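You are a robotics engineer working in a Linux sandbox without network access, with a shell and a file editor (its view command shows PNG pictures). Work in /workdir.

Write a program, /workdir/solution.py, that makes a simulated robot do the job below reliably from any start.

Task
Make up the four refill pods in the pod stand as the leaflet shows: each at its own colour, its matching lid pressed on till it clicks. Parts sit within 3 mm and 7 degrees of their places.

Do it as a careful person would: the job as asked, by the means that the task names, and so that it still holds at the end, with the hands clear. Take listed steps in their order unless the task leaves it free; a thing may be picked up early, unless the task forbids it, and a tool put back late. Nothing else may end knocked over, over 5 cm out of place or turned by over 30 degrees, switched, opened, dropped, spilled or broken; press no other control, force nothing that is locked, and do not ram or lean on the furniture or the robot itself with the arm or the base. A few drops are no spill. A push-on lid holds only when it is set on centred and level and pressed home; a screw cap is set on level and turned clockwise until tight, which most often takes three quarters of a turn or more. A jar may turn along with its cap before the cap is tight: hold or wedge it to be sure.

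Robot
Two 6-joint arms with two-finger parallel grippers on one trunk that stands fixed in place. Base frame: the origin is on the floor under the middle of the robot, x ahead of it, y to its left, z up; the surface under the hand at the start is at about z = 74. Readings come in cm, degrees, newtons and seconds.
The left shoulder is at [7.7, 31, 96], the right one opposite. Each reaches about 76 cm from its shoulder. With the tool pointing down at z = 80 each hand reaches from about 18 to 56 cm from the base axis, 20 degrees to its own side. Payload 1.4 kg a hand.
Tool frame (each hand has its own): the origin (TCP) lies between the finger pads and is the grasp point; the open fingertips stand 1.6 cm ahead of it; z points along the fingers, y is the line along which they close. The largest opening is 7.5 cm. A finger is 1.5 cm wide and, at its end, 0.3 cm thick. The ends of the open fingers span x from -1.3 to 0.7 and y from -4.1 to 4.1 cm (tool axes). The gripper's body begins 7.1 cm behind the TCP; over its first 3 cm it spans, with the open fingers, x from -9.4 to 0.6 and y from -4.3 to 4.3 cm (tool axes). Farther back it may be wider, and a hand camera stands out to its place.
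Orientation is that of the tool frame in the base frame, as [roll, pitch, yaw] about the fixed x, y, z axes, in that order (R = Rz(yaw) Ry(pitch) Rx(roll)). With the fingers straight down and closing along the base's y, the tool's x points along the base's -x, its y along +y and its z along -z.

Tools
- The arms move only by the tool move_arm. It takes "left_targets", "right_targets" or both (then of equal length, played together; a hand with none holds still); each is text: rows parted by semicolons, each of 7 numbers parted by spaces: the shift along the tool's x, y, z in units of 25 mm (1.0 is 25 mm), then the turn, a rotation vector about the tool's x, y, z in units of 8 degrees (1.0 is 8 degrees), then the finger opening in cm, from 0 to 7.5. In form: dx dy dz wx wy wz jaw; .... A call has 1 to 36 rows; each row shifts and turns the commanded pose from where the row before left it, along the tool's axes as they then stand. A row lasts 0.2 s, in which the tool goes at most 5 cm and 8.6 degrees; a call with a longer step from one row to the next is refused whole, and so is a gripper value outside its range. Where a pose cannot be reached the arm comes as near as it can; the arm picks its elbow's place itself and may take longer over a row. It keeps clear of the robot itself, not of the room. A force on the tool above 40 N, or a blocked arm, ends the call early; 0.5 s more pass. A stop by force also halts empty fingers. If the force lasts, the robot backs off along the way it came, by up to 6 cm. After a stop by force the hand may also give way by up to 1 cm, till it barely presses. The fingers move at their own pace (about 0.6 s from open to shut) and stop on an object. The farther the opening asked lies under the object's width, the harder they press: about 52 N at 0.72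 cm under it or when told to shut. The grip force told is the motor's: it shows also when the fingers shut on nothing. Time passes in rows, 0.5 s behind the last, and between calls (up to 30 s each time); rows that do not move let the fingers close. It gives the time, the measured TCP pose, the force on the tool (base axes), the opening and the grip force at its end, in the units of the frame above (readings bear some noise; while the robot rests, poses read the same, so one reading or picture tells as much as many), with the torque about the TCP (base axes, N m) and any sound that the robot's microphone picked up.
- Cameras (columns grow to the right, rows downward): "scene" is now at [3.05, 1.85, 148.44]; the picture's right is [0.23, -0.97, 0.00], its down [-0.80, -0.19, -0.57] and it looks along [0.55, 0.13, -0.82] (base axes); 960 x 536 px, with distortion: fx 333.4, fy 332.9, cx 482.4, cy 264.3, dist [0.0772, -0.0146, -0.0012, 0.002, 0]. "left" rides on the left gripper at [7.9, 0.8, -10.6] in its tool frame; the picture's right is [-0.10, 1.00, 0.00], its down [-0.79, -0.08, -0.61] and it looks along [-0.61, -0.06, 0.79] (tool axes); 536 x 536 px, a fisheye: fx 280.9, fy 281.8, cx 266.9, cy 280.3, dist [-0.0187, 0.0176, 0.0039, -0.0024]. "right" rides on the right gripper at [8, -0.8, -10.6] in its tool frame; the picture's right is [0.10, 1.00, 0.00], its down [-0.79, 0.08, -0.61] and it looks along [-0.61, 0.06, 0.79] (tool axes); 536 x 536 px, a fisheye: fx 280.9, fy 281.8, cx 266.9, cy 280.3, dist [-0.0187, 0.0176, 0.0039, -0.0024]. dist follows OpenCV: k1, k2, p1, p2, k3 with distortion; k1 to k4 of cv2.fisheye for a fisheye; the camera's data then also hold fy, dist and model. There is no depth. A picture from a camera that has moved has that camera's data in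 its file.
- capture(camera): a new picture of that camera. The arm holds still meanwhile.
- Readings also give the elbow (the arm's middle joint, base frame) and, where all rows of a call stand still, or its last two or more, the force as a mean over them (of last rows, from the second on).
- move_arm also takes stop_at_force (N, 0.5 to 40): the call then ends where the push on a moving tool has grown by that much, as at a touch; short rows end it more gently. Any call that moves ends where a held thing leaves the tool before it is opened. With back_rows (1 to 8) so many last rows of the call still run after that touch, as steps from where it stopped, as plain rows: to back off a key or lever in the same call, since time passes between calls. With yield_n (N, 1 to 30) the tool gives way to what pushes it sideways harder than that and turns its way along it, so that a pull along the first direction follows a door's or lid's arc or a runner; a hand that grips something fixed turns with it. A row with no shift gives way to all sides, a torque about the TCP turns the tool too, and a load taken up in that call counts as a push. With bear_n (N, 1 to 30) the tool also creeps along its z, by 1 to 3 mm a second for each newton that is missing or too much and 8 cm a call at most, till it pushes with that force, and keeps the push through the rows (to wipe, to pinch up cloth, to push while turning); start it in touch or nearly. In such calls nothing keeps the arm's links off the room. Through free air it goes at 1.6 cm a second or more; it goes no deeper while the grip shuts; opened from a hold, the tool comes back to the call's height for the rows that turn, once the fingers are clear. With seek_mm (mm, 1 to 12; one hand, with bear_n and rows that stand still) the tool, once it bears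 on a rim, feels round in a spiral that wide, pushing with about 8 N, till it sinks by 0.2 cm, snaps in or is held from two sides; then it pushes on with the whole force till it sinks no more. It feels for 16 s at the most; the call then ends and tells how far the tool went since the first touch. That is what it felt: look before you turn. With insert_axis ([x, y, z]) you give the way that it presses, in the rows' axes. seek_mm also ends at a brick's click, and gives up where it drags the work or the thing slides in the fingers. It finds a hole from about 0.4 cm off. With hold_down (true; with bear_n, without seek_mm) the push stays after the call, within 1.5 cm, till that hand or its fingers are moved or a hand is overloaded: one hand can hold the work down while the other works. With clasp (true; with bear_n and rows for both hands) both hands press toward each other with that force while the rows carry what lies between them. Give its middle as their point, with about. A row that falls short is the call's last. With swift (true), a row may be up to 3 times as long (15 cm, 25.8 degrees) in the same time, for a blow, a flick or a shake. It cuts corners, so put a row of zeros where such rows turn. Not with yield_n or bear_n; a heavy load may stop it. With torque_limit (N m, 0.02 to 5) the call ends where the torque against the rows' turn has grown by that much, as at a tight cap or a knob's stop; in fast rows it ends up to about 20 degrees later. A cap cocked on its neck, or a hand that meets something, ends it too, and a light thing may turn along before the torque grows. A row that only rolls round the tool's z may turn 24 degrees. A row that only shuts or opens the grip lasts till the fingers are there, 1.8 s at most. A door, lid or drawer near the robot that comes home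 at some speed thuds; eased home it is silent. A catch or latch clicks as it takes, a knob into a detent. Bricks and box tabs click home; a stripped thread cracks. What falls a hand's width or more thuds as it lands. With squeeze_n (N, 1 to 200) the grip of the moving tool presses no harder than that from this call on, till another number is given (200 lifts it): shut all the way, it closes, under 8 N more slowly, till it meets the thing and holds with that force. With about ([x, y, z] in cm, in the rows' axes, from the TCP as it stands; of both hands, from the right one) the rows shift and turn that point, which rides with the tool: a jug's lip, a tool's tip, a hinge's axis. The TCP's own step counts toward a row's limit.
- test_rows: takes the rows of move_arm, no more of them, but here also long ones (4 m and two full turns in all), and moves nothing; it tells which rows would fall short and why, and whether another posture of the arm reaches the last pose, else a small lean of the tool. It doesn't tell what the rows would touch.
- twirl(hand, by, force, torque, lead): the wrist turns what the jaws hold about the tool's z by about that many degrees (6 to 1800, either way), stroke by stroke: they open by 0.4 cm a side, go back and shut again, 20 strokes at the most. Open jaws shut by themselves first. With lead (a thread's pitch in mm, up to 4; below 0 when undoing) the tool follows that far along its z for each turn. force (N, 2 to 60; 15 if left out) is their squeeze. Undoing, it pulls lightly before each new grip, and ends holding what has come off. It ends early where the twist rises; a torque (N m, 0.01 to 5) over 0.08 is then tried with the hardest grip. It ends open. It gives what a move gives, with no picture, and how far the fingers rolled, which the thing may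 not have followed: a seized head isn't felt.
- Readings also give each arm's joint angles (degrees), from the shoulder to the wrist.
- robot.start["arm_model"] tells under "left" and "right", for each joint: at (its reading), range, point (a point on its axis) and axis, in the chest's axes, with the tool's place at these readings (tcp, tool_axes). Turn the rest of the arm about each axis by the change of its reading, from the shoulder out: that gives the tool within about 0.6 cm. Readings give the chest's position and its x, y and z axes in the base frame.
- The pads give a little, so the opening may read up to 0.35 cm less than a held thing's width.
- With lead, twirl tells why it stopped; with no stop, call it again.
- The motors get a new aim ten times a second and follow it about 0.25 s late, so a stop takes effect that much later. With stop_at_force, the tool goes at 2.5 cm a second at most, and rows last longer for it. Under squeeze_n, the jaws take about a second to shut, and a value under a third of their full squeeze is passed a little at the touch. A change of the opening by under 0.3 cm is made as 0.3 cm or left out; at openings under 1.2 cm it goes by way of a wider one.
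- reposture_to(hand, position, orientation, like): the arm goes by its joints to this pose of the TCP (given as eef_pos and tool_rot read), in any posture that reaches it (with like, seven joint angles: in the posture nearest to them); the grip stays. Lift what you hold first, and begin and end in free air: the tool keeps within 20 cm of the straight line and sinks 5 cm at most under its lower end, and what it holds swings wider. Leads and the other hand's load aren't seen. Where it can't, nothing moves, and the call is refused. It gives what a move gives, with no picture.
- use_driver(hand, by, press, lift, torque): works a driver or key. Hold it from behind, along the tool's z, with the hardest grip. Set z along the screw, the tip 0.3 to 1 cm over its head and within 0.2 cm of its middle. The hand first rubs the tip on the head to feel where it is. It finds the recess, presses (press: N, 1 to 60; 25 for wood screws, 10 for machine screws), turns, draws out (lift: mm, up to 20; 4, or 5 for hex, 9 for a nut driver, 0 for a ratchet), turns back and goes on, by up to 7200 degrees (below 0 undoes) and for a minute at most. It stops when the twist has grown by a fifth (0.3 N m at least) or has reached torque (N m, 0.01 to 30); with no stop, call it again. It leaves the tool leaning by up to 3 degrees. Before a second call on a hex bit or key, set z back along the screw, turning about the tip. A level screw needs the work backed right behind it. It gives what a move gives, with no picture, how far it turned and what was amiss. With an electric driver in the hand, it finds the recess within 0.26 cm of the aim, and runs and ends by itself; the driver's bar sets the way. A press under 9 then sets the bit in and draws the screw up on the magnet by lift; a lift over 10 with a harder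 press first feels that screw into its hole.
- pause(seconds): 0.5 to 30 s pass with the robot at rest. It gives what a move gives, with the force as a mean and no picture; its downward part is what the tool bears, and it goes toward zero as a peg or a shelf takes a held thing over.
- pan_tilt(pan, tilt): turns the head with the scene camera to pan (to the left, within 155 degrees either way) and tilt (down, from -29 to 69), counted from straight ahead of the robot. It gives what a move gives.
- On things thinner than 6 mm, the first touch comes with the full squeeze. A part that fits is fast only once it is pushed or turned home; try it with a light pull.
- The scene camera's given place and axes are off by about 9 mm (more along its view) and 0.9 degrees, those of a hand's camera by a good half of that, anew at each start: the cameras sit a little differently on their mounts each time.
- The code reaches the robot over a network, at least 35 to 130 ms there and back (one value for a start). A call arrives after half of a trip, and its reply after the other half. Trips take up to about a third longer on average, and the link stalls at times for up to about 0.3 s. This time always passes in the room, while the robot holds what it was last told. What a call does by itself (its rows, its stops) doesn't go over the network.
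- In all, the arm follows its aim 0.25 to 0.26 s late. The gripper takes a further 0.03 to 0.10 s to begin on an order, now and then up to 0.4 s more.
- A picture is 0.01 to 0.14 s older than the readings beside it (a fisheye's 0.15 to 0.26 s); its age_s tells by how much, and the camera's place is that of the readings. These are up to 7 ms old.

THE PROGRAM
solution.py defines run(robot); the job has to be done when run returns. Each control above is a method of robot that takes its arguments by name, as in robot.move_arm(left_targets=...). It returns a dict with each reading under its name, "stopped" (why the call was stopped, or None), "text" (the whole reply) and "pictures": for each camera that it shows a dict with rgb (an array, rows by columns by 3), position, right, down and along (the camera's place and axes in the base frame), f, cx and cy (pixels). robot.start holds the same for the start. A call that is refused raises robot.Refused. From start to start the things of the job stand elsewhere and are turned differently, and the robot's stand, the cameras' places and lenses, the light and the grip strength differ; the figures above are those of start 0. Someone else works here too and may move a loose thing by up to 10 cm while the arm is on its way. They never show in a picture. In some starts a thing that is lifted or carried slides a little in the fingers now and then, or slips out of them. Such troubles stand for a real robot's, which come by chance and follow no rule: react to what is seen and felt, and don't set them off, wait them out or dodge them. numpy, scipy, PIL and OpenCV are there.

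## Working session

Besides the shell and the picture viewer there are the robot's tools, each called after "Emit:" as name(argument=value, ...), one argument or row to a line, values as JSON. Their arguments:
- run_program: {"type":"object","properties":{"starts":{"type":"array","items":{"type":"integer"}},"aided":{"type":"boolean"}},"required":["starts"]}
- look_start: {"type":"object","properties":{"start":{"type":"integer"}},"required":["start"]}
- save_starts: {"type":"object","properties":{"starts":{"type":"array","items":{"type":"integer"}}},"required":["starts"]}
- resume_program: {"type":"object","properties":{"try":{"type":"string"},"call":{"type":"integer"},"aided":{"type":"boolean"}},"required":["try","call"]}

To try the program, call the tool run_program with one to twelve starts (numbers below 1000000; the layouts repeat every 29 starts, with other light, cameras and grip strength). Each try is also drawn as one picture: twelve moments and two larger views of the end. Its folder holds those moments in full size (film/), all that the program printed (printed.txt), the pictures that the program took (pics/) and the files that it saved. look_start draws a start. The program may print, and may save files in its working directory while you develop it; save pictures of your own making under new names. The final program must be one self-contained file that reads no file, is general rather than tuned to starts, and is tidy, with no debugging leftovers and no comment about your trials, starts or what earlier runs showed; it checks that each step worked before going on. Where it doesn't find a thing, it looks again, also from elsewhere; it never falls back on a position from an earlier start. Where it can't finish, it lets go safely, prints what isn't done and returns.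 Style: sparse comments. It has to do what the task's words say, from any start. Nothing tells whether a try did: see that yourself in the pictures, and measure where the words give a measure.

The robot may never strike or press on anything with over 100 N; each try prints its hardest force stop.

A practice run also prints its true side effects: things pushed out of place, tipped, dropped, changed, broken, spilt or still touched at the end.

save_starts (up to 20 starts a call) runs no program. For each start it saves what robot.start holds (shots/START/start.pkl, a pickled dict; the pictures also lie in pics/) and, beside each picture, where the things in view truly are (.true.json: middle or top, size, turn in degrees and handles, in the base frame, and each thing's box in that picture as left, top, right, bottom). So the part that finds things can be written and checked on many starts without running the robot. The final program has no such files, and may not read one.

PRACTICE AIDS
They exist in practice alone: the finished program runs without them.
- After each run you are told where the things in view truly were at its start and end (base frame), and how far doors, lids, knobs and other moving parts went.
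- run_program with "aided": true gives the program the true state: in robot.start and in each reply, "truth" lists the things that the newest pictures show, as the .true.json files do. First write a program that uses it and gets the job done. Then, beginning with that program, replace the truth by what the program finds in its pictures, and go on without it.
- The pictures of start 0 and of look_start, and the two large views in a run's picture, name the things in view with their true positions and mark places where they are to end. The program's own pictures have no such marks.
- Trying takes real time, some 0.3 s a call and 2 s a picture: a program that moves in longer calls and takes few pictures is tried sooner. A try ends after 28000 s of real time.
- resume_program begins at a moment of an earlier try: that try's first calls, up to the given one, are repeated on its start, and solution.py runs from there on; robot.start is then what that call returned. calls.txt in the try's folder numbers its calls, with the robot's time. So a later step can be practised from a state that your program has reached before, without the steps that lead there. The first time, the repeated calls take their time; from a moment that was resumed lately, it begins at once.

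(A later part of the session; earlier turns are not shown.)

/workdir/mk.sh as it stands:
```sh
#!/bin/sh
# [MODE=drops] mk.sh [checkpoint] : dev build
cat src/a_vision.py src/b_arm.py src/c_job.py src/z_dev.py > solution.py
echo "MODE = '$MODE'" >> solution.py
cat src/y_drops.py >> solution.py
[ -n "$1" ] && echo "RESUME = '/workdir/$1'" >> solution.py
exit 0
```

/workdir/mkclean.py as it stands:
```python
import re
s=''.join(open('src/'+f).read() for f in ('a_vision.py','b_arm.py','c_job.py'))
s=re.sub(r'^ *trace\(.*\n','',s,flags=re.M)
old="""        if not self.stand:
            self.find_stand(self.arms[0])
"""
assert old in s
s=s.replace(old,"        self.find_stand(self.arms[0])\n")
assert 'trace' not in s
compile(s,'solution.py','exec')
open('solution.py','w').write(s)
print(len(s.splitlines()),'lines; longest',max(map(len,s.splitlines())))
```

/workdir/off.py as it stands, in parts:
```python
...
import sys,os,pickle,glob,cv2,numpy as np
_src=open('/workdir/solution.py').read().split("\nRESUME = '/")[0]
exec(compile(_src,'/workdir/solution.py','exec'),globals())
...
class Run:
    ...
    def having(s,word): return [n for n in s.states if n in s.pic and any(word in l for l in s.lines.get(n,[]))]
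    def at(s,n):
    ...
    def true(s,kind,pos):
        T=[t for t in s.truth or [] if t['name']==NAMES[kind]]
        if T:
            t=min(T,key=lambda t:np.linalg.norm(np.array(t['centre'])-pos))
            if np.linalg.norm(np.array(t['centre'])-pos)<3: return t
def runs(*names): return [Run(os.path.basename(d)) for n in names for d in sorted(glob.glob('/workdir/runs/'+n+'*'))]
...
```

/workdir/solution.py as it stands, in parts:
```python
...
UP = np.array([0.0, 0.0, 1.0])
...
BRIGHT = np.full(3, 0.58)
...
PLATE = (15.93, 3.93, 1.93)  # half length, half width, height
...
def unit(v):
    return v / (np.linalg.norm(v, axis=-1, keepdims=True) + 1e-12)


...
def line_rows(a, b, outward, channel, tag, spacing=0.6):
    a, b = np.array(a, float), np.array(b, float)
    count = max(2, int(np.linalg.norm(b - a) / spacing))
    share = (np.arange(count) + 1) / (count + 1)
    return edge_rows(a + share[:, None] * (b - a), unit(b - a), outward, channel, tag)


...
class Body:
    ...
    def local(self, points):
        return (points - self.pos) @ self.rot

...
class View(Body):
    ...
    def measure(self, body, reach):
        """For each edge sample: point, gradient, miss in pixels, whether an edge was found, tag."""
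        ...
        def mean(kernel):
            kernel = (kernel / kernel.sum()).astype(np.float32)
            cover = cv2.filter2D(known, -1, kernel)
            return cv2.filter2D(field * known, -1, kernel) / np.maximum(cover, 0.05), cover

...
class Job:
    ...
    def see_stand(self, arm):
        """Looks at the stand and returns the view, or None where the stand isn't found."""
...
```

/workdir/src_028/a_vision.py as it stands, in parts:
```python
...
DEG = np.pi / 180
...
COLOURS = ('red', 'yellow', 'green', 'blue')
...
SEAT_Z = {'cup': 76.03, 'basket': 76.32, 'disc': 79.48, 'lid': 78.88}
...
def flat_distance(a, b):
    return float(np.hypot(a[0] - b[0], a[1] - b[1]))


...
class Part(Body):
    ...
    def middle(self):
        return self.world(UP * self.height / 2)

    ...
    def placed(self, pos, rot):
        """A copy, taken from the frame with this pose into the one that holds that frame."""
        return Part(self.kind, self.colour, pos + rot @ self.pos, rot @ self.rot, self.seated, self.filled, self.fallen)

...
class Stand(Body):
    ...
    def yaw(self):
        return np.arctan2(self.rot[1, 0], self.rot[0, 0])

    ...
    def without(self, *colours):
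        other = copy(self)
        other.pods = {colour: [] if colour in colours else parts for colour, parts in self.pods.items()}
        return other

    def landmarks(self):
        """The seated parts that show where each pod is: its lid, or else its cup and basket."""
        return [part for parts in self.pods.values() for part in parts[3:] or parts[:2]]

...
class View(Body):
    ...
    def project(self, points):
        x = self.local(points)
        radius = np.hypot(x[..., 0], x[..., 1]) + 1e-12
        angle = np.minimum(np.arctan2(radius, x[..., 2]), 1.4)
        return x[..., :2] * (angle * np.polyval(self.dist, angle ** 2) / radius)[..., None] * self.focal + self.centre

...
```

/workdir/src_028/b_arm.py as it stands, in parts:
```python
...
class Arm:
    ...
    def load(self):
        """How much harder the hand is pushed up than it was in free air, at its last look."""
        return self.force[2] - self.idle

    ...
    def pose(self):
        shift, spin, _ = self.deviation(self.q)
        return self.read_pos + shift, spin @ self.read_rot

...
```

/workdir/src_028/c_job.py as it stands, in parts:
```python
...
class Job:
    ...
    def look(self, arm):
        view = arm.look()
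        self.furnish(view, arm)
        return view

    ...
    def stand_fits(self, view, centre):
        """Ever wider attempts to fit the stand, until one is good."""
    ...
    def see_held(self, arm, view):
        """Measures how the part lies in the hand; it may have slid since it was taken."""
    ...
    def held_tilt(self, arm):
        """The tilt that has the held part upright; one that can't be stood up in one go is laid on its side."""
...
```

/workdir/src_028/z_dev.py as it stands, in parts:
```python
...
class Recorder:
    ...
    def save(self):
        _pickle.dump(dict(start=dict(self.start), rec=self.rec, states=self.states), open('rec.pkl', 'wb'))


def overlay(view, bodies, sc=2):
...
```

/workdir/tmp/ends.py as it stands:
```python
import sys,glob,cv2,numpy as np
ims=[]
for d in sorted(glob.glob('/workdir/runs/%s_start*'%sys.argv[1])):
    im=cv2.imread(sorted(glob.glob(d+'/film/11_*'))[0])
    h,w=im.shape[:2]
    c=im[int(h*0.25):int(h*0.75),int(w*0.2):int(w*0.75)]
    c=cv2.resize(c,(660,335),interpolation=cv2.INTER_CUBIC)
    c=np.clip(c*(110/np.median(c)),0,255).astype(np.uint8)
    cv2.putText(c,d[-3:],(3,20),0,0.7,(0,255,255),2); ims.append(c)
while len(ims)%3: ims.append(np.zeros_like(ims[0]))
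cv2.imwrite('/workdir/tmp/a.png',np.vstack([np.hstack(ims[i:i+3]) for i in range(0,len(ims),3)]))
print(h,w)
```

View /workdir/tmp/a.png

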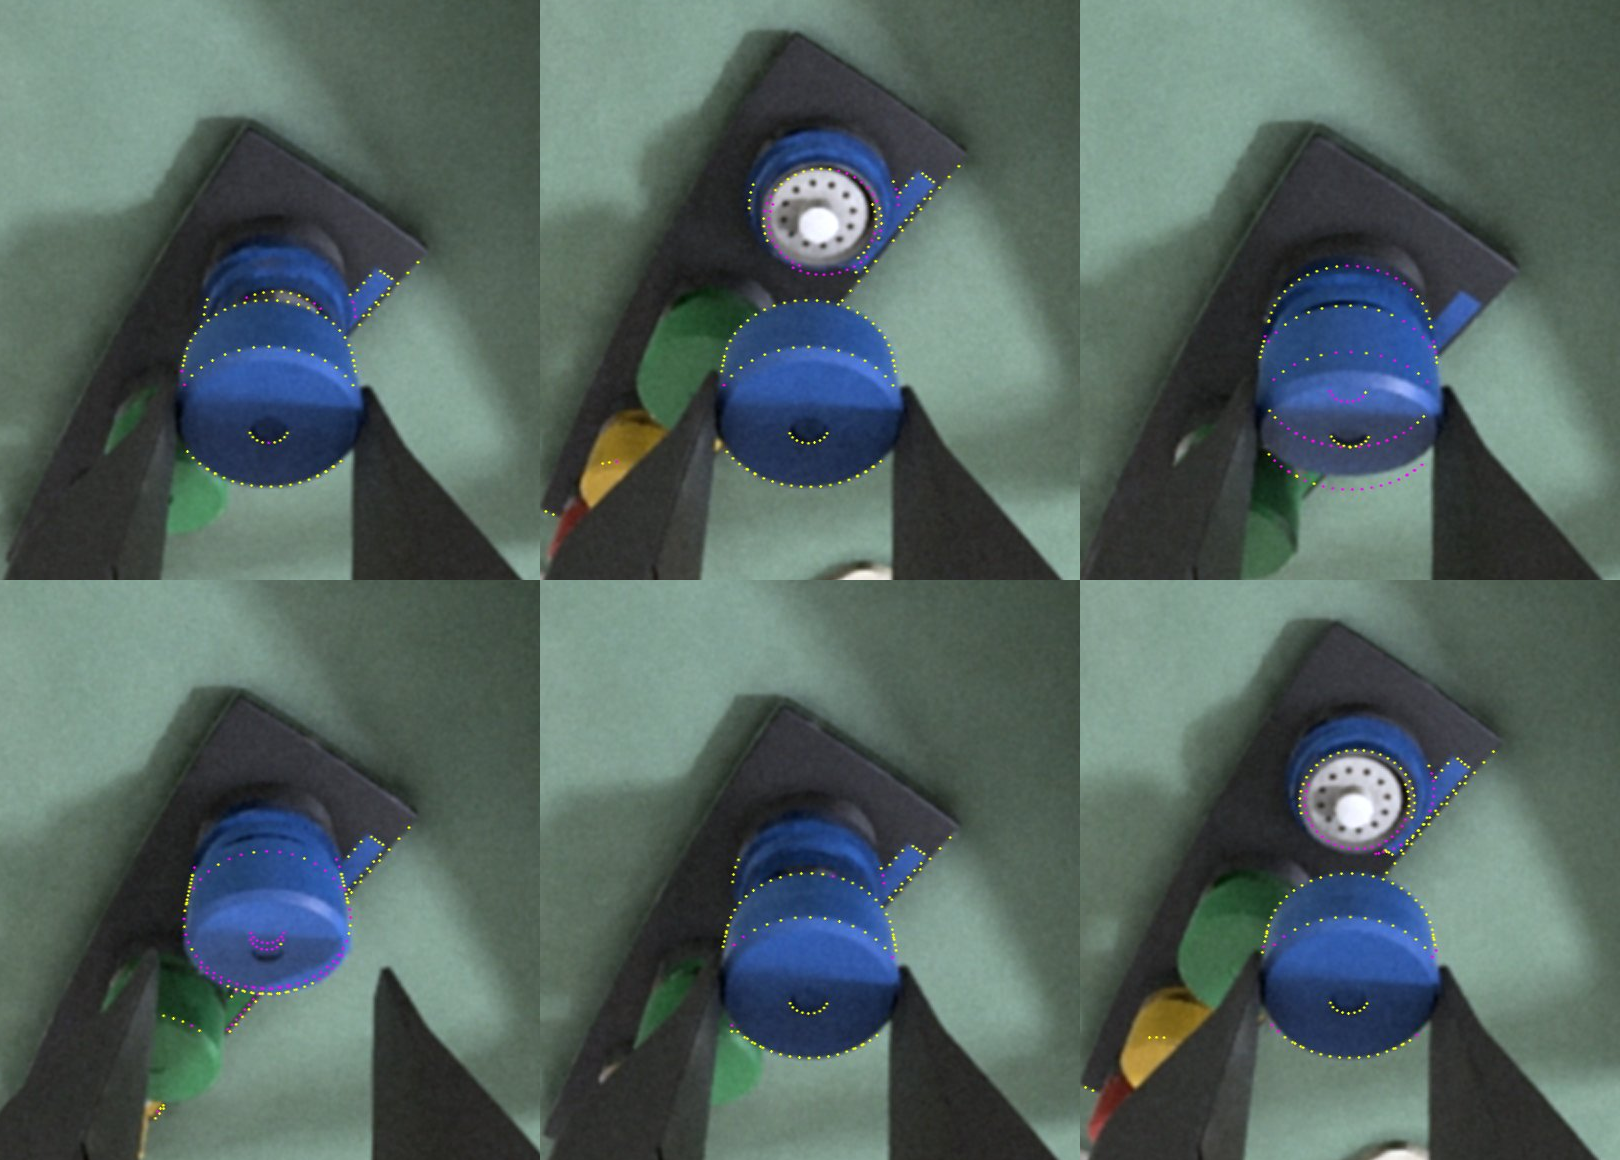

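```bash
cd /workdir && ./mk.sh && cp solution.py tmp/dev_base.py && python mkclean.py && sed -i "s#_src=open('/workdir/solution.py')#_src=open(os.environ.get('DEV','/workdir/tmp/dev_base.py'))#" off.py && cat > tmp/e1.py <<'E'
exec(open('/workdir/off.py').read())
trace=lambda *a: None
class Probe(Body):
    kind='probe'
    def local_edges(self, eye):
        x,y,top=PLATE
        corners=np.array([[-x,-y,0],[x,-y,0],[x,y,0],[-x,y,0]])
        rows=[np.zeros((0,13))]
        for k in range(4):
            a,b=corners[k],corners[(k+1)%4]; out=np.cross(unit(b-a),UP)
            if (eye-a)@out>0.0:
                rows.append(line_rows(a,b,out,-BRIGHT,50+k))
            elif (eye-a)@out>-1:
                rows.append(line_rows(a+top*UP,b+top*UP,out,-BRIGHT,60+k))
        return np.vstack(rows)
res=[]
for r in runs('028_start'):
    for n in r.having('stand [')[::2]:
        job,arm=r.at(n)
        v=job.see_stand(arm)
        if v is None or job.stand.match<0.85 or job.stand.seen<90: continue
        p=Probe(job.stand.pos,job.stand.rot)
        P,g,m,f,t=v.measure(p,4)
        for tag in np.unique(t):
            k=(t==tag)
            if k.sum()>=5 and f[k].sum()>2:
                e=job.stand.local(v.pos); sc=np.linalg.norm(g[k&f],axis=1)
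                res.append((tag,f[k].mean(),np.median(m[k&f]),np.median(m[k&f]/sc),np.std(m[k&f]),(abs(e[1])-PLATE[1] if tag%2==0 else abs(e[0])-PLATE[0])))
res=np.array(res); np.save('/workdir/tmp/e1.npy',res)
for tag in np.unique(res[:,0]):
  for lo,hi in ((-1,0),(0,2),(2,5),(5,10),(10,40)):
    k=(res[:,0]==tag)&(res[:,5]>lo)&(res[:,5]<=hi)
    if k.sum(): print(int(tag),lo,hi,k.sum(),'found %.2f'%res[k,1].mean(),'px',np.percentile(res[k,2],[10,50,90]),'cm',np.percentile(res[k,3],[10,50,90]),'spread %.2f'%np.median(res[k,4]))
E
export OMP_NUM_THREADS=1 OPENBLAS_NUM_THREADS=1; time timeout 550 python - < tmp/e1.py
```

```text
1648 lines; longest 120
50 0 2 26 found 1.00 px [-1.36 -0.7   0.06] cm [-0.13 -0.06  0.  ] spread 0.19
50 2 5 43 found 0.57 px [-3.84 -3.53  2.16] cm [-0.38 -0.27  0.14] spread 1.76
50 5 10 12 found 0.55 px [-3.6   1.59  2.38] cm [-0.41  0.14  0.21] spread 1.73
50 10 40 1 found 0.38 px [-0.95 -0.95 -0.95] cm [-0.11 -0.11 -0.11] spread 2.28
51 2 5 5 found 0.83 px [-2.43 -1.14  0.88] cm [-0.18 -0.08  0.05] spread 0.18
51 5 10 3 found 1.00 px [-3.29 -3.12 -1.43] cm [-0.19 -0.18 -0.1 ] spread 0.19
52 0 2 5 found 1.00 px [-1.17 -0.7  -0.29] cm [-0.09 -0.04 -0.02] spread 0.19
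52 2 5 6 found 0.77 px [-2.04 -0.64 -0.58] cm [-0.13 -0.05 -0.04] spread 0.81
52 5 10 6 found 0.91 px [-1.5  -0.94 -0.4 ] cm [-0.11 -0.08 -0.04] spread 0.57
52 10 40 1 found 1.00 px [-1.57 -1.57 -1.57] cm [-0.18 -0.18 -0.18] spread 0.16
53 0 2 3 found 1.00 px [-2.91 -2.66 -2.59] cm [-0.23 -0.2  -0.19] spread 0.83
53 2 5 6 found 1.00 px [-1.09 -0.61 -0.49] cm [-0.08 -0.05 -0.04] spread 0.21
53 5 10 3 found 0.64 px [-0.35  0.13  0.84] cm [-0.02  0.01  0.06] spread 0.69
60 -1 0 10 found 1.00 px [0.32 0.48 0.58] cm [0.02 0.03 0.04] spread 0.27
61 -1 0 3 found 1.00 px [0.56 0.61 0.84] cm [0.04 0.04 0.05] spread 0.17
real	3m37.624s
user	3m18.539s
sys	0m1.713s
```

```bash
cd /workdir && cat > tmp/e2.py <<'E'
import glob,re,numpy as np
rows=[]
for d in sorted(glob.glob('runs/02[4-9]_start*')+glob.glob('runs/032_start*')):
    try: L=open(d+'/debug.txt').read().splitlines()
    except: continue
    last=None; held=None; settles=[]
    for i,l in enumerate(L):
        m=re.match(r'#(\d+) stand \[.*\] (\S+) m (\S+) (\d+)',l)
        if m:
            nxt=L[i+1] if i+1<len(L) else ''
            h=re.match(r'#%s held (\w+ lid|disc)'%m[1],nxt)
            if h:
                # is this the last look before going in?
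                out=None; fmax=0
                for l2 in L[i+1:]:
                    if ' settle ' in l2:
                        f=re.search(r'F \[(.*?)\]',l2); fmax=max(fmax,float(f[1].split()[2]))
                    if 'TROUBLE' in l2: out=l2.split('TROUBLE')[1]; break
                    if ' stand [' in l2:
                        k=L.index(l2)
                        if k+1<len(L) and ' held ' in L[k+1]: out='again'; break
                    if ' pod ' in l2:
                        mm=re.search(r' m (\S+)',l2); out='ok' if float(mm[1])>0.62 else 'badsit'; break
                if out!='again': rows.append((d[5:],int(m[1]),h[1],float(m[3]),int(m[4]),out,fmax))
for kind in ('lid','disc'):
    R=[r for r in rows if kind in r[2]]
    print(kind,len(R))
    for r in R:
        if r[5]!='ok' or r[3]<0.8: print('  ',r)
    for lo,hi in ((0,35),(35,45),(45,60),(60,90),(90,999)):
        S=[r for r in R if lo<=r[4]<hi]; print(lo,hi,len(S),sum(r[5]!='ok' for r in S), 'fmax', np.percentile([r[6] for r in S],[50,90]) if S else '')
E
python tmp/e2.py
```

```text
lid 131
   ('024_start46', 173, 'red lid', 0.74, 100, 'ok', 1.0)
   ('027_start109', 406, 'blue lid', 0.7, 20, ' the blue lid did not go in', 6.1)
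   ('028_start153', 442, 'red lid', 0.76, 70, 'ok', 5.5)
   ('029_start201', 452, 'blue lid', 0.76, 31, ' the blue lid did not go in', 8.7)
   ('029_start203', 518, 'red lid', 0.74, 123, 'ok', 0)
   ('029_start205', 439, 'red lid', 0.81, 26, ' the yellow lid slipped out of the hand', 2.9)
   ('029_start205', 617, 'yellow lid', 0.82, 33, ' the right hand did not get to its place', 0)
   ('029_start207', 476, 'green lid', 0.92, 110, ' the green lid did not go in', 9.0)
   ('029_start207', 526, 'blue lid', 0.78, 74, 'badsit', 12.8)
   ('029_start207', 570, 'blue lid', 0.77, 72, 'ok', 1.1)
   ('029_start208', 569, 'blue lid', 0.86, 38, None, 4.1)
   ('029_start210', 424, 'blue lid', 0.75, 43, 'ok', 3.9)
   ('029_start211', 701, 'red lid', 0.69, 64, 'ok', 5.9)
   ('029_start212', 443, 'yellow lid', 0.77, 114, 'ok', 5.4)
   ('029_start212', 573, 'red lid', 0.92, 139, ' the red lid did not go in', 6.4)
   ('029_start212', 602, 'red lid', 0.74, 59, 'ok', 3.7)
   ('032_start317', 377, 'blue lid', 0.58, 32, 'badsit', 8.3)
   ('032_start317', 418, 'blue lid', 0.78, 31, 'ok', 4.9)
0 35 17 5 fmax [3.9  7.46]
35 45 6 1 fmax [3.65 5.15]
45 60 17 0 fmax [2.5  6.38]
60 90 26 1 fmax [2.   4.95]
90 999 65 2 fmax [1.9  6.72]
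disc 132
   ('027_start118', 190, 'disc', 0.85, 49, ' the disc did not go in', 7.8)
   ('029_start211', 348, 'disc', 0.92, 137, ' the disc did not go in', 7.9)
0 35 1 0 fmax [3.5 3.5]
35 45 4 0 fmax [1.15 1.96]
45 60 19 1 fmax [1.3  5.96]
60 90 34 0 fmax [1.7  5.02]
90 999 74 1 fmax [0.8  2.71]
```

```bash
cd /workdir && cat > tmp/e3.py <<'E'
exec(open('/workdir/off.py').read())
trace=lambda *a: None
ims=[]
for name,ns in (('032_start317',(374,377,418)),('032_start312',(424,)),('029_start201',(452,)),('027_start109',(406,))):
  r=Run(name)
  for n in ns:
    for loose in (0,1,3):
        job,arm=r.at(n)
        v=job.look(arm)
        if loose==0: print(name,n,'sd',np.sqrt(np.diag(v.cov))/np.r_[1,1,1,DEG,DEG,DEG],'q',arm.q/DEG)
        v.cov=v.cov+np.diag([0.2*loose]*3+[loose*DEG]*3)**2
        fits=job.stand_fits(v,arm.pose()[0])
        st,vv=max(fits,key=lambda f:f[0].match)
        job.stand=st
        seat=job.seat('lid','blue')
        print('  ',loose,[round(f[0].match,2) for f in fits[:3]],st.seen,st.pos,round(st.yaw()/DEG,1),'moved',vv.moved[:3],vv.moved[3:]/DEG,'seat in cam',vv.local(seat.pos+UP*1))
        if loose!=1 and n!=374:
            bodies=[st.without(*COLOURS)]+[p.placed(st.pos,st.rot) for p in st.landmarks()]
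            im=overlay(vv,bodies,4); c=vv.project(seat.pos+UP)*4
            ims.append(im[int(c[1])-200:int(c[1])+160,int(c[0])-160:int(c[0])+260])
cv2.imwrite('/workdir/tmp/a.png',np.vstack([np.hstack(ims[0::2]),np.hstack(ims[1::2])]))
E
export OMP_NUM_THREADS=1 OPENBLAS_NUM_THREADS=1; time timeout 550 python - < tmp/e3.py
```

```text
032_start317 374 sd [0.13 0.16 0.07 0.22 0.21 0.4 ] q [51.6 32.  94.5 45.5 91.2 -0.4]
   0 [np.float64(0.75), np.float64(0.75), np.float64(0.82)] 19 [39.95  3.85 74.  ] -157.1 moved [ 0.01 -0.01  0.03] [ 0.05  0.02 -0.03] seat in cam [ 0.16 -3.22 17.7 ]
   1 [np.float64(0.77), np.float64(0.8)] 19 [39.99  3.85 74.  ] -157.3 moved [ 0.04 -0.03  0.07] [ 0.3   0.04 -0.15] seat in cam [ 0.16 -3.24 17.75]
   3 [np.float64(0.77), np.float64(0.76), np.float64(0.72)] 19 [40.06  3.81 74.  ] -157.4 moved [ 0.08 -0.12  0.03] [ 0.83 -0.11 -0.25] seat in cam [ 0.17 -3.19 17.74]
032_start317 377 sd [0.12 0.13 0.06 0.21 0.21 0.39] q [51.9 37.1 80.3 54.6 91.  -0.4]
   0 [np.float64(0.57), np.float64(0.57), np.float64(0.58)] 32 [39.95  3.97 74.  ] -157.3 moved [ 0.   -0.01  0.01] [ 0.01 -0.    0.  ] seat in cam [ 0.31 -7.08 17.09]
   1 [np.float64(0.57), np.float64(0.58), np.float64(0.62)] 32 [39.94  3.96 74.  ] -157.4 moved [ 0.   -0.04  0.09] [-0.04  0.15  0.02] seat in cam [ 0.31 -7.11 17.16]
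   3 [np.float64(0.57), np.float64(0.59), np.float64(0.61)] 32 [39.94  3.9  74.  ] -157.3 moved [ 0.02 -0.12  0.1 ] [-0.07  0.17  0.15] seat in cam [ 0.31 -7.12 17.17]
032_start317 418 sd [0.11 0.12 0.06 0.21 0.21 0.36] q [52.  36.6 80.  55.9 91.3 -0.7]
   0 [np.float64(0.77), np.float64(0.78), np.float64(0.76)] 31 [40.06  3.84 74.  ] -157.3 moved [-0.01 -0.01  0.03] [-0.01 -0.1  -0.01] seat in cam [ 0.11 -7.28 17.56]
   1 [np.float64(0.78)] 30 [40.03  3.81 74.  ] -157.4 moved [-0.05 -0.03  0.05] [-0.08 -0.09 -0.05] seat in cam [ 0.11 -7.3  17.58]
   3 [np.float64(0.78)] 30 [39.94  3.76 74.  ] -157.4 moved [-0.13 -0.08  0.06] [-0.1  -0.09 -0.08] seat in cam [ 0.11 -7.3  17.58]
032_start312 424 sd [0.15 0.15 0.07 0.22 0.21 0.44] q [49.5 57.1 43.7 72.8 90.3  0.9]
   0 [np.float64(0.89)] 28 [47.15  9.48 74.  ] -159.0 moved [-0.01 -0.   -0.01] [-0.05 -0.17 -0.03] seat in cam [ 0.26 -6.66 17.89]
   1 [np.float64(0.88)] 29 [47.17  9.44 74.  ] -158.9 moved [-0.02 -0.01 -0.03] [-0.32 -0.37 -0.04] seat in cam [ 0.23 -6.66 17.87]
   3 [np.float64(0.91)] 30 [47.15  9.42 74.  ] -158.9 moved [-0.07  0.01 -0.06] [-0.49 -0.49 -0.11] seat in cam [ 0.21 -6.65 17.84]
029_start201 452 sd [0.13 0.14 0.06 0.21 0.21 0.4 ] q [51.8 36.8 80.2 55.5 91.1 -0.4]
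   0 [np.float64(0.76), np.float64(0.75), np.float64(0.72)] 31 [40.34  3.95 74.  ] -157.6 moved [-0.02 -0.02 -0.02] [-0.01 -0.07 -0.02] seat in cam [ 0.07 -6.92 15.91]
   1 [np.float64(0.75), np.float64(0.75), np.float64(0.74)] 30 [40.33  3.9  74.  ] -157.6 moved [-0.06 -0.05 -0.05] [-0.09 -0.2  -0.1 ] seat in cam [ 0.06 -6.9  15.88]
   3 [np.float64(0.74), np.float64(0.75), np.float64(0.57)] 29 [40.23  3.82 74.  ] -157.7 moved [-0.17 -0.12 -0.05] [-0.08 -0.23 -0.16] seat in cam [ 0.05 -6.9  15.88]
027_start109 406 sd [0.16 0.17 0.07 0.22 0.22 0.47] q [49.2 52.7 58.3 62.6 90.1  1. ]
   0 [np.float64(0.7), np.float64(0.7), np.float64(0.7)] 20 [47.14  9.48 74.  ] -158.6 moved [0.01 0.03 0.03] [ 0.14 -0.05 -0.03] seat in cam [-0.24 -3.66 17.34]
   1 [np.float64(0.69), np.float64(0.7), np.float64(0.7)] 20 [47.19  9.57 74.  ] -158.8 moved [-0.01  0.01  0.06] [ 0.97 -0.4  -0.17] seat in cam [-0.22 -3.63 17.4 ]
   3 [np.float64(0.58), np.float64(0.63), np.float64(0.61)] 19 [47.15  9.57 74.  ] -159.2 moved [ 0.06  0.05 -0.17] [2.33 0.01 0.38] seat in cam [-0.16 -3.53 17.17]
real	0m30.743s
user	0m30.550s
sys	0m0.288s
```

View /workdir/tmp/a.png

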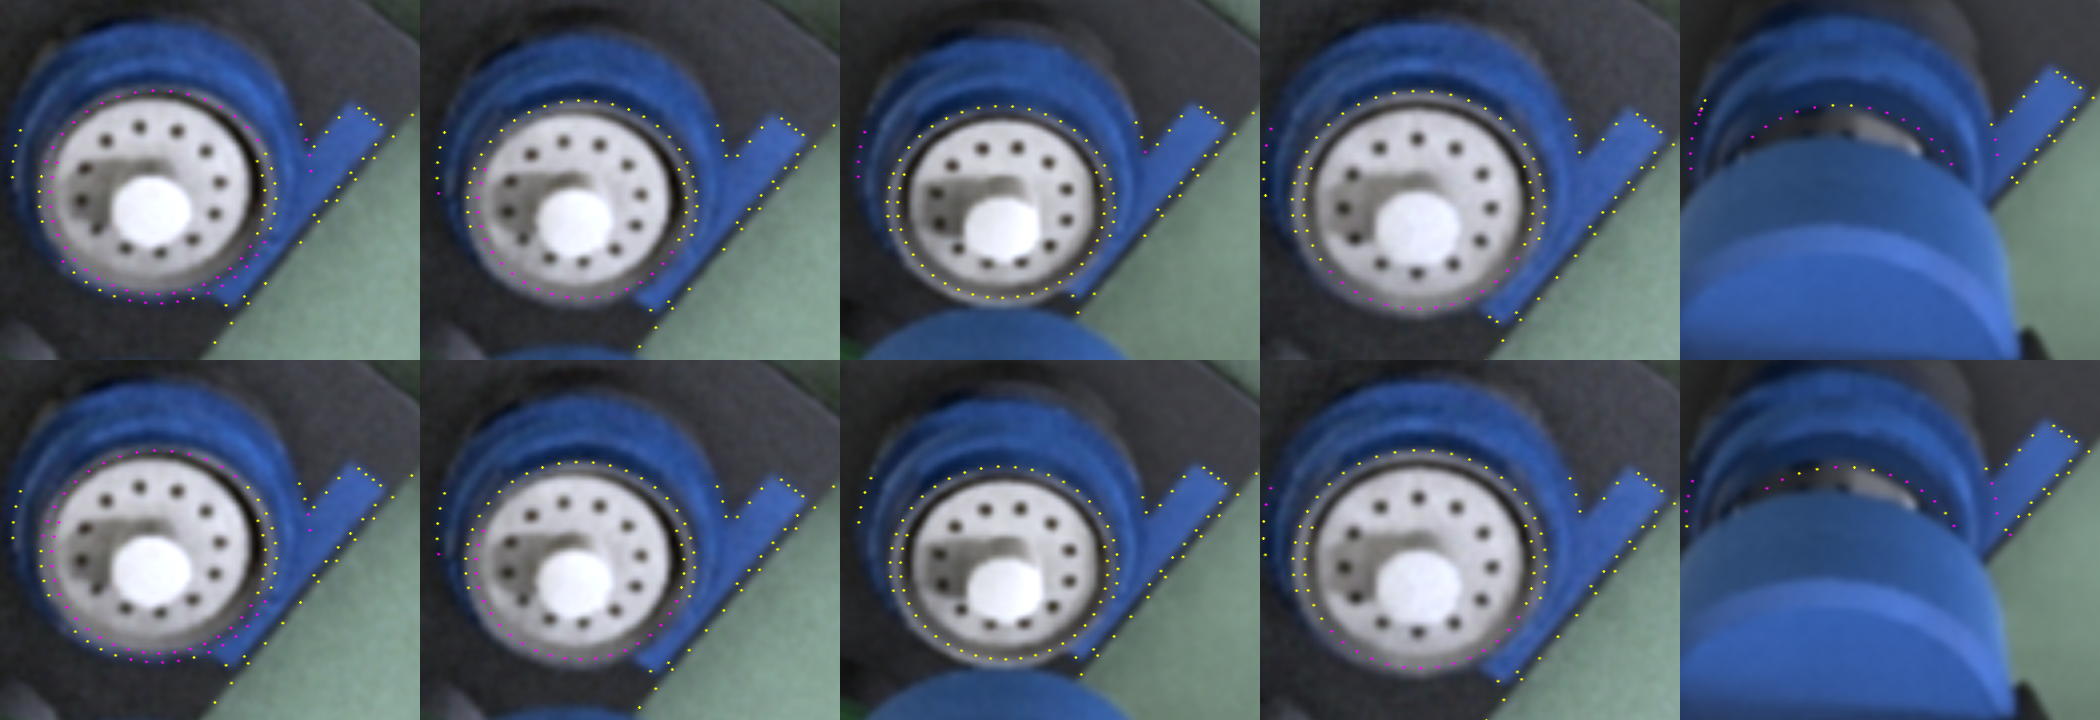

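```bash
cd /workdir && cat > tmp/e4.py <<'E'
exec(open('/workdir/off.py').read())
trace=lambda *a: None
import re
res=[]
for r in runs(*os.environ['RUNS'].split()):
    ns=[n for n in sorted(r.having('stand [')) if any(re.search(r'held \w+ lid',l) for l in r.lines[n])]
    for n in ns:
        job,arm=r.at(n)
        if not arm.held or arm.held.fallen: continue
        v=job.see_stand(arm)
        if v is None: continue
        job.see_held(arm,v)
        lid=arm.held.placed(*arm.pose()); seat=job.seat('lid',lid.colour)
        tl=r.true('lid',lid.middle()); tc=r.true('cup',seat.pos-UP*1.1)
        if tc is None: tc=next((t for m in range(n,0,-1) for t in (r.rec[m-1][2].get('truth') or []) if t['name']=='pod cup' and flat_distance(t['centre'],seat.pos)<2.5),None)
        if tl is None or tc is None: continue
        rot=arm.pose()[1]; side=unit(rot[:,1]*[1,1,0]); fwd=np.cross(side,UP)
        est=lid.middle()-seat.pos; tr=np.array(tl['centre'])-[*tc['centre'][:2],SEAT_Z['lid']]
        e=tr-est
        res.append((r.name,n,arm.side,job.stand.seen,job.stand.match,job.held_tilt(arm)/DEG,est@fwd,e@fwd,e@side,e[2],flat_distance(seat.pos,arm.points[0])))
pickle.dump(res,open('/workdir/tmp/e4_%s.pkl'%os.environ['TAG'],'wb'))
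E
export OMP_NUM_THREADS=1 OPENBLAS_NUM_THREADS=1
(RUNS="028_start 032_start" TAG=a timeout 550 python - < tmp/e4.py &  RUNS="029_start 027_start" TAG=b timeout 550 python - < tmp/e4.py; wait)
cat > tmp/e5.py <<'E'
import pickle,numpy as np,sys
np.set_printoptions(suppress=True,precision=2)
R=sum([pickle.load(open('/workdir/tmp/e4_%s.pkl'%t,'rb')) for t in sys.argv[1:]],[])
A=np.array([r[3:] for r in R],float); right=np.array([r[2]=='right' for r in R])
def show(name,k):
    if k.sum(): print('%-16s n %3d'%(name,k.sum()),'mean fwd,side,z',A[k,4:7].mean(0),'sd',A[k,4:7].std(0),' >0.17:',(np.hypot(A[k,4],A[k,5])>0.17).sum())
show('all',A[:,0]>0); show('left',~right); show('right',right)
for lo,hi in ((0,45),(45,90),(90,999)):
    show('seen %d hover'%lo,(A[:,0]>=lo)&(A[:,0]<hi)&(A[:,3]<1.5)); show('seen %d aside'%lo,(A[:,0]>=lo)&(A[:,0]<hi)&(A[:,3]>1.5))
for lo,hi in ((-20,12),(12,20),(20,50)): show('tilt %d'%lo,(A[:,2]>=lo)&(A[:,2]<hi))
for r in R:
    if np.hypot(r[7],r[8])>0.2: print(r[:3],np.array(r[3:]))
E
python tmp/e5.py a b
```

```text
all              n 206 mean fwd,side,z [-0.    0.02 -0.01] sd [0.1  0.06 0.08]  >0.17: 28
left             n 139 mean fwd,side,z [ 0.    0.01 -0.02] sd [0.1  0.05 0.08]  >0.17: 13
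right            n  67 mean fwd,side,z [-0.    0.04  0.  ] sd [0.11 0.07 0.08]  >0.17: 15
seen 0 hover     n  29 mean fwd,side,z [-0.03  0.04  0.01] sd [0.12 0.07 0.07]  >0.17: 7
seen 0 aside     n   3 mean fwd,side,z [0.03 0.01 0.02] sd [0.01 0.1  0.03]  >0.17: 0
seen 45 hover    n  57 mean fwd,side,z [0.   0.01 0.01] sd [0.09 0.07 0.07]  >0.17: 5
seen 45 aside    n   5 mean fwd,side,z [-0.12  0.01  0.07] sd [0.09 0.04 0.09]  >0.17: 2
seen 90 hover    n 109 mean fwd,side,z [ 0.01  0.01 -0.03] sd [0.1  0.05 0.08]  >0.17: 13
seen 90 aside    n   3 mean fwd,side,z [0.05 0.06 0.02] sd [0.08 0.04 0.06]  >0.17: 1
tilt -20         n 137 mean fwd,side,z [ 0.01  0.01 -0.03] sd [0.1  0.06 0.08]  >0.17: 16
tilt 12          n  63 mean fwd,side,z [-0.03  0.03  0.03] sd [0.11 0.06 0.08]  >0.17: 12
tilt 20          n   6 mean fwd,side,z [ 0.02  0.02 -0.08] sd [0.08 0.01 0.05]  >0.17: 0
('028_start138', 407, 'right') [20.    0.81  7.44  0.13  0.25  0.24 -0.01 46.6 ]
('028_start141', 369, 'left') [112.     0.98   7.72  -0.12   0.21  -0.03  -0.21  43.79]
('028_start145', 315, 'left') [114.     0.95  18.09   0.58  -0.25   0.01   0.17  54.4 ]
('028_start145', 318, 'left') [119.     0.92  18.02  -0.11  -0.21   0.02   0.15  54.41]
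('028_start153', 439, 'right') [65.    0.73  6.26 -0.25  0.31  0.24 -0.06 47.55]
('028_start153', 442, 'right') [70.    0.76  6.    0.24  0.18  0.18  0.02 47.5 ]
('032_start312', 311, 'left') [87.    0.92 18.28  1.89 -0.21 -0.06  0.06 53.15]
('029_start203', 515, 'left') [121.     0.86  18.17   0.56  -0.28   0.06   0.21  54.37]
('029_start203', 602, 'left') [144.     0.94   6.31   0.44  -0.2   -0.06   0.09  38.87]
('029_start207', 476, 'right') [110.     0.92   9.69  -0.16   0.24   0.03  -0.07  50.85]
('027_start109', 291, 'left') [86.    0.94 18.47  2.19 -0.2   0.05  0.1  53.24]
('027_start109', 337, 'left') [139.     0.91   7.72   0.13   0.28   0.01  -0.02  47.54]
('027_start118', 281, 'right') [36.    0.8  12.04 -0.29  0.27  0.15  0.03 51.17]
```

```bash
cd /workdir && python mkclean.py && cmp solution.py clean_028.py && cmp solution.py runs/031_start324/solution.py && echo same; grep -nE "open\(|pickle|truth|trace|debug|import " solution.py
```

```text
1648 lines; longest 120
same
7:from copy import copy
8:from itertools import product
10:import cv2
11:import numpy as np
12:from scipy.linalg import block_diag
13:from scipy.ndimage import map_coordinates, uniform_filter1d
14:from scipy.spatial.transform import Rotation
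```

Emit:
run_program(
  starts=[325,326,327,328,329],
  aided=false,
)

```text
start 325: the program ran to its end; ended at 655 s after 431 calls; force stops 0; side effects: none; picture: runs/033_start325/film.png
truly, at the start (base frame, cm): pod stand middle [41.6, 22.3, 75.8], turned 11.0 degrees; pod cup middle [51.4, 44.5, 76.1], turned 2.0 degrees; coffee basket middle [43.2, 59.3, 76.3], turned 2.0 degrees; spreader disc middle [43.6, 3.1, 74.6], turned 152.0 degrees; pod cup middle [42.9, 66.9, 76.1], turned 2.0 degrees; coffee basket middle [43.8, 44.1, 76.3], turned 2.0 degrees; spreader disc middle [43.6, -18.6, 75.0], turned 1.0 degrees; pod cup middle [43.5, 51.7, 76.1], turned 2.0 degrees; coffee basket middle [50.5, 67.2, 76.3], turned 2.0 degrees; spreader disc middle [51.0, -10.9, 75.0], turned 1.0 degrees; pod cup middle [50.8, 59.6, 76.1], turned 2.0 degrees; coffee basket middle [50.4, 50.9, 76.3], turned -80.0 degrees; spreader disc middle [51.4, -26.1, 75.0], turned 1.0 degrees; pod lid middle [43.8, -26.2, 75.6], turned 1.0 degrees; pod lid middle [50.9, -3.3, 75.6], turned 1.0 degrees; pod lid middle [43.4, -11.0, 75.6], turned 1.0 degrees
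truly, at the end (base frame, cm): pod stand middle [41.6, 22.3, 75.8], turned 11.0 degrees; pod cup middle [30.2, 20.2, 77.7], turned -40.0 degrees; pod cup middle [37.9, 21.5, 77.7], turned -57.0 degrees; pod cup middle [45.5, 23.0, 77.7], turned -37.0 degrees; pod cup middle [53.2, 24.5, 77.7], turned -36.0 degrees; pod lid middle [30.2, 20.2, 80.0], turned 72.0 degrees; pod lid middle [37.9, 21.5, 80.0], turned 22.0 degrees; pod lid middle [45.5, 23.0, 80.0], turned 41.0 degrees; pod lid middle [53.2, 24.5, 80.0], turned 79.0 degrees; pod tray middle [47.1, 55.7, 74.6], turned -88.0 degrees; pod lid tray middle [47.3, -14.7, 74.6], turned -89.0 degrees
red pod: made up, lid clicked
yellow pod: made up, lid clicked
green pod: made up, lid clicked
blue pod: made up, lid clicked

start 326: the program ran to its end; ended at 970 s after 535 calls; force stops 0; side effects: none; picture: runs/033_start326/film.png
truly, at the start (base frame, cm): pod stand middle [46.5, 3.4, 75.8], turned 24.0 degrees; pod cup middle [54.7, 29.8, 76.1], turned -9.0 degrees; coffee basket middle [49.9, 45.2, 76.3], turned 1.0 degrees; spreader disc middle [49.1, -17.9, 75.0], turned -6.0 degrees; pod cup middle [50.5, 53.5, 76.1], turned -9.0 degrees; coffee basket middle [47.1, 31.0, 76.3], turned -9.0 degrees; spreader disc middle [48.5, -32.3, 75.0], turned 0.0 degrees; pod cup middle [48.3, 38.5, 76.1], turned -9.0 degrees; coffee basket middle [58.0, 52.4, 76.3], turned -9.0 degrees; spreader disc middle [56.1, -24.7, 75.0], turned 0.0 degrees; pod cup middle [56.9, 44.9, 76.1], turned -9.0 degrees; coffee basket middle [55.8, 37.4, 76.3], turned -9.0 degrees; spreader disc middle [56.1, -39.9, 75.0], turned 0.0 degrees; pod lid middle [48.5, -39.9, 75.6], turned 0.0 degrees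; pod lid middle [56.1, -17.1, 75.6], turned 0.0 degrees; pod lid middle [48.5, -24.7, 75.6], turned 0.0 degrees
truly, at the end (base frame, cm): pod stand middle [46.5, 3.4, 75.8], turned 24.0 degrees; pod cup middle [35.9, -1.4, 77.7], turned -56.0 degrees; pod cup middle [43.0, 1.8, 77.7], turned -59.0 degrees; coffee basket middle [43.1, 1.8, 78.2], turned -49.0 degrees; spreader disc middle [35.9, -1.3, 80.1], turned 46.0 degrees; pod cup middle [50.0, 5.0, 77.7], turned -48.0 degrees; pod cup middle [57.2, 8.3, 77.7], turned -48.0 degrees; coffee basket middle [35.9, -1.4, 78.2], turned 47.0 degrees; spreader disc middle [43.1, 1.7, 80.1], turned 50.0 degrees; pod lid middle [35.9, -1.4, 80.0], turned 57.0 degrees; pod lid middle [43.0, 1.8, 80.0], turned 25.0 degrees; pod lid middle [50.0, 5.0, 80.0], turned 67.0 degrees; pod lid middle [57.2, 8.3, 80.0], turned 84.0 degrees; pod tray middle [52.6, 41.7, 74.6], turned -99.0 degrees; pod lid tray middle [52.3, -28.5, 74.6], turned -90.0 degrees
Trouble: the basket slipped out of the hand
Trouble: a basket has left its place
Trouble: the basket slipped out of the hand
red pod: made up, lid clicked
yellow pod: made up, lid clicked
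green pod: made up, lid clicked
blue pod: made up, lid clicked

start 327: the program ran to its end; ended at 704 s after 476 calls; force stops 0; side effects: none; picture: runs/033_start327/film.png
truly, at the start (base frame, cm): pod stand middle [48.8, 9.9, 75.8], turned 53.0 degrees; pod cup middle [55.9, 33.0, 76.1], turned 6.0 degrees; coffee basket middle [46.8, 47.3, 76.3], turned 6.0 degrees; spreader disc middle [48.5, -12.1, 75.0], turned 0.0 degrees; pod cup middle [46.0, 54.9, 76.1], turned 6.0 degrees; coffee basket middle [48.4, 32.2, 76.3], turned 6.0 degrees; spreader disc middle [48.5, -27.3, 75.0], turned 0.0 degrees; pod cup middle [47.6, 39.8, 76.1], turned 6.0 degrees; coffee basket middle [53.5, 55.7, 76.3], turned 6.0 degrees; spreader disc middle [56.1, -19.7, 75.0], turned 0.0 degrees; pod cup middle [54.3, 48.1, 76.1], turned 6.0 degrees; coffee basket middle [53.5, 40.0, 76.3], turned -1.0 degrees; spreader disc middle [56.1, -34.9, 75.0], turned 0.0 degrees; pod lid middle [48.5, -34.9, 75.6], turned 0.0 degrees; pod lid middle [56.1, -12.1, 75.6], turned 0.0 degrees; pod lid middle [48.5, -19.7, 75.6], turned 0.0 degrees
truly, at the end (base frame, cm): pod stand middle [48.8, 9.9, 75.8], turned 53.0 degrees; pod cup middle [41.8, 0.7, 77.7], turned -38.0 degrees; coffee basket middle [46.4, 6.8, 78.2], turned -48.0 degrees; pod cup middle [46.4, 6.8, 77.7], turned -55.0 degrees; coffee basket middle [41.8, 0.7, 78.2], turned -38.0 degrees; spreader disc middle [41.8, 0.8, 80.1], turned 37.0 degrees; pod cup middle [51.2, 13.0, 77.7], turned -27.0 degrees; pod cup middle [55.8, 19.2, 77.7], turned -25.0 degrees; spreader disc middle [46.4, 6.8, 80.1], turned 45.0 degrees; pod lid middle [41.8, 0.7, 80.0], turned 48.0 degrees;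 pod lid middle [46.4, 6.8, 80.0], turned -7.0 degrees; pod lid middle [51.2, 13.0, 80.0], turned 64.0 degrees; pod lid middle [55.8, 19.2, 80.0], turned 86.0 degrees; pod tray middle [50.9, 43.9, 74.6], turned -84.0 degrees; pod lid tray middle [52.3, -23.5, 74.6], turned -90.0 degrees
Trouble: the yellow lid has caught on the rim
red pod: made up, lid clicked
yellow pod: made up, lid clicked
green pod: made up, lid clicked
blue pod: made up, lid clicked

start 328: the program ran to its end; ended at 682 s after 439 calls; force stops 0; side effects: none; picture: runs/033_start328/film.png
truly, at the start (base frame, cm): pod stand middle [41.9, 13.8, 75.8], turned -19.0 degrees; pod cup middle [54.2, 40.4, 76.1], turned 1.0 degrees; coffee basket middle [46.3, 55.4, 76.3], turned 1.0 degrees; spreader disc middle [45.9, -7.4, 75.0], turned -5.0 degrees; pod cup middle [46.2, 63.0, 76.1], turned 1.0 degrees; coffee basket middle [46.6, 40.2, 76.3], turned 1.0 degrees; spreader disc middle [44.5, -22.6, 75.0], turned -5.0 degrees; pod cup middle [46.4, 47.8, 76.1], turned 1.0 degrees; coffee basket middle [53.8, 63.2, 76.3], turned 1.0 degrees; spreader disc middle [52.8, -15.7, 75.0], turned -5.0 degrees; pod cup middle [53.9, 55.6, 76.1], turned 1.0 degrees; coffee basket middle [53.6, 49.1, 76.3], turned 84.0 degrees; spreader disc middle [51.4, -30.8, 75.0], turned -5.0 degrees; pod lid middle [43.9, -30.1, 75.6], turned -5.0 degrees; pod lid middle [53.5, -8.1, 75.6], turned -5.0 degrees; pod lid middle [45.7, -13.2, 75.6], turned 83.0 degrees
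truly, at the end (base frame, cm): pod stand middle [41.9, 13.8, 75.8], turned -19.0 degrees; pod cup middle [30.9, 17.6, 77.7], turned -39.0 degrees; pod cup middle [38.3, 15.1, 77.7], turned -63.0 degrees; coffee basket middle [30.9, 17.6, 78.2], turned -39.0 degrees; pod cup middle [45.6, 12.6, 77.7], turned -46.0 degrees; pod cup middle [53.1, 10.1, 77.7], turned -64.0 degrees; spreader disc middle [31.0, 17.6, 80.1], turned 55.0 degrees; pod lid middle [30.9, 17.6, 80.0], turned 57.0 degrees; pod lid middle [38.3, 15.1, 80.0], turned 44.0 degrees; pod lid middle [45.6, 12.6, 80.0], turned 135.0 degrees; pod lid middle [53.1, 10.1, 80.0], turned 63.0 degrees; pod lid tray middle [48.7, -19.1, 74.6], turned -95.0 degrees; pod tray middle [50.2, 51.7, 74.6], turned -89.0 degrees
red pod: made up, lid clicked
yellow pod: made up, lid clicked
green pod: made up, lid clicked
blue pod: made up, lid clicked

start 329: the program ran to its end; ended at 734 s after 476 calls; force stops 0; side effects: none; picture: runs/033_start329/film.png
truly, at the start (base frame, cm): pod stand middle [48.8, 9.7, 75.8], turned -44.0 degrees; pod cup middle [53.2, 31.9, 76.1], turned 1.0 degrees; coffee basket middle [46.5, 47.7, 76.3], turned 120.0 degrees; spreader disc middle [43.5, -12.1, 75.0], turned 0.0 degrees; pod cup middle [45.0, 54.5, 76.1], turned 1.0 degrees; coffee basket middle [45.6, 31.7, 76.3], turned 1.0 degrees; spreader disc middle [43.5, -27.3, 75.0], turned 0.0 degrees; pod cup middle [45.4, 39.3, 76.1], turned 1.0 degrees; coffee basket middle [52.6, 54.7, 76.3], turned 1.0 degrees; spreader disc middle [51.3, -17.9, 75.0], turned 68.0 degrees; pod cup middle [52.8, 47.1, 76.1], turned 1.0 degrees; coffee basket middle [53.0, 39.5, 76.3], turned 1.0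 degrees; spreader disc middle [51.1, -34.9, 75.0], turned 0.0 degrees; pod lid middle [43.5, -34.9, 75.6], turned 0.0 degrees; pod lid middle [51.1, -12.1, 75.6], turned 0.0 degrees; pod lid middle [43.5, -19.7, 75.6], turned 0.0 degrees
truly, at the end (base frame, cm): pod stand middle [48.8, 9.7, 75.8], turned -44.0 degrees; pod cup middle [40.5, 17.8, 77.7], turned -22.0 degrees; pod cup middle [46.1, 12.4, 77.7], turned -58.0 degrees; pod cup middle [51.7, 6.9, 77.7], turned -41.0 degrees; pod cup middle [57.3, 1.5, 77.7], turned -44.0 degrees; pod lid middle [40.5, 17.8, 80.0], turned 81.0 degrees; pod lid middle [46.1, 12.4, 80.0], turned 53.0 degrees; pod lid middle [51.7, 6.9, 80.0], turned 56.0 degrees; pod lid middle [57.3, 1.5, 80.1], turned 30.0 degrees; pod tray middle [49.1, 43.2, 74.6], turned -89.0 degrees; pod lid tray middle [47.3, -23.5, 74.6], turned -90.0 degrees
Trouble: the lid did not click
red pod: made up, lid clicked
yellow pod: made up, lid clicked
green pod: made up, lid clicked
blue pod: made up, lid clicked
```

```bash
cd /workdir && cmp solution.py runs/033_start329/solution.py && cmp solution.py runs/030_start301/solution.py && echo "same file"; python tmp/ends.py 033; grep -H Trouble runs/03[013]_start*/printed.txt | sed 's#runs/03._start##; s#/printed.txt##' | sort | uniq -c; grep -c "made up, lid clicked" runs/03[013]_start*/printed.txt | cut -d: -f2 | sort | uniq -c
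```

```text
same file
400 640
      1 301:Trouble: the yellow lid has caught on the rim
      2 305:Trouble: a disc has left its place
      1 306:Trouble: a cup has left its place
      1 307:Trouble: a disc has left its place
      1 307:Trouble: the green lid did not go in
      1 309:Trouble: a disc has left its place
      1 310:Trouble: a lid has left its place
      1 312:Trouble: the basket slipped out of the hand
      1 312:Trouble: the blue lid did not go in
      1 312:Trouble: the blue lid has caught on the rim
      1 312:Trouble: the lid did not sit right
      3 313:Trouble: the blue lid did not go in
      2 317:Trouble: the blue lid did not go in
      1 321:Trouble: the green lid did not go in
      1 322:Trouble: a disc has left its place
      1 322:Trouble: the disc slipped out of the hand
      2 324:Trouble: a lid has left its place
      1 326:Trouble: a basket has left its place
      2 326:Trouble: the basket slipped out of the hand
      1 327:Trouble: the yellow lid has caught on the rim
      1 329:Trouble: the lid did not click
     29 4
```

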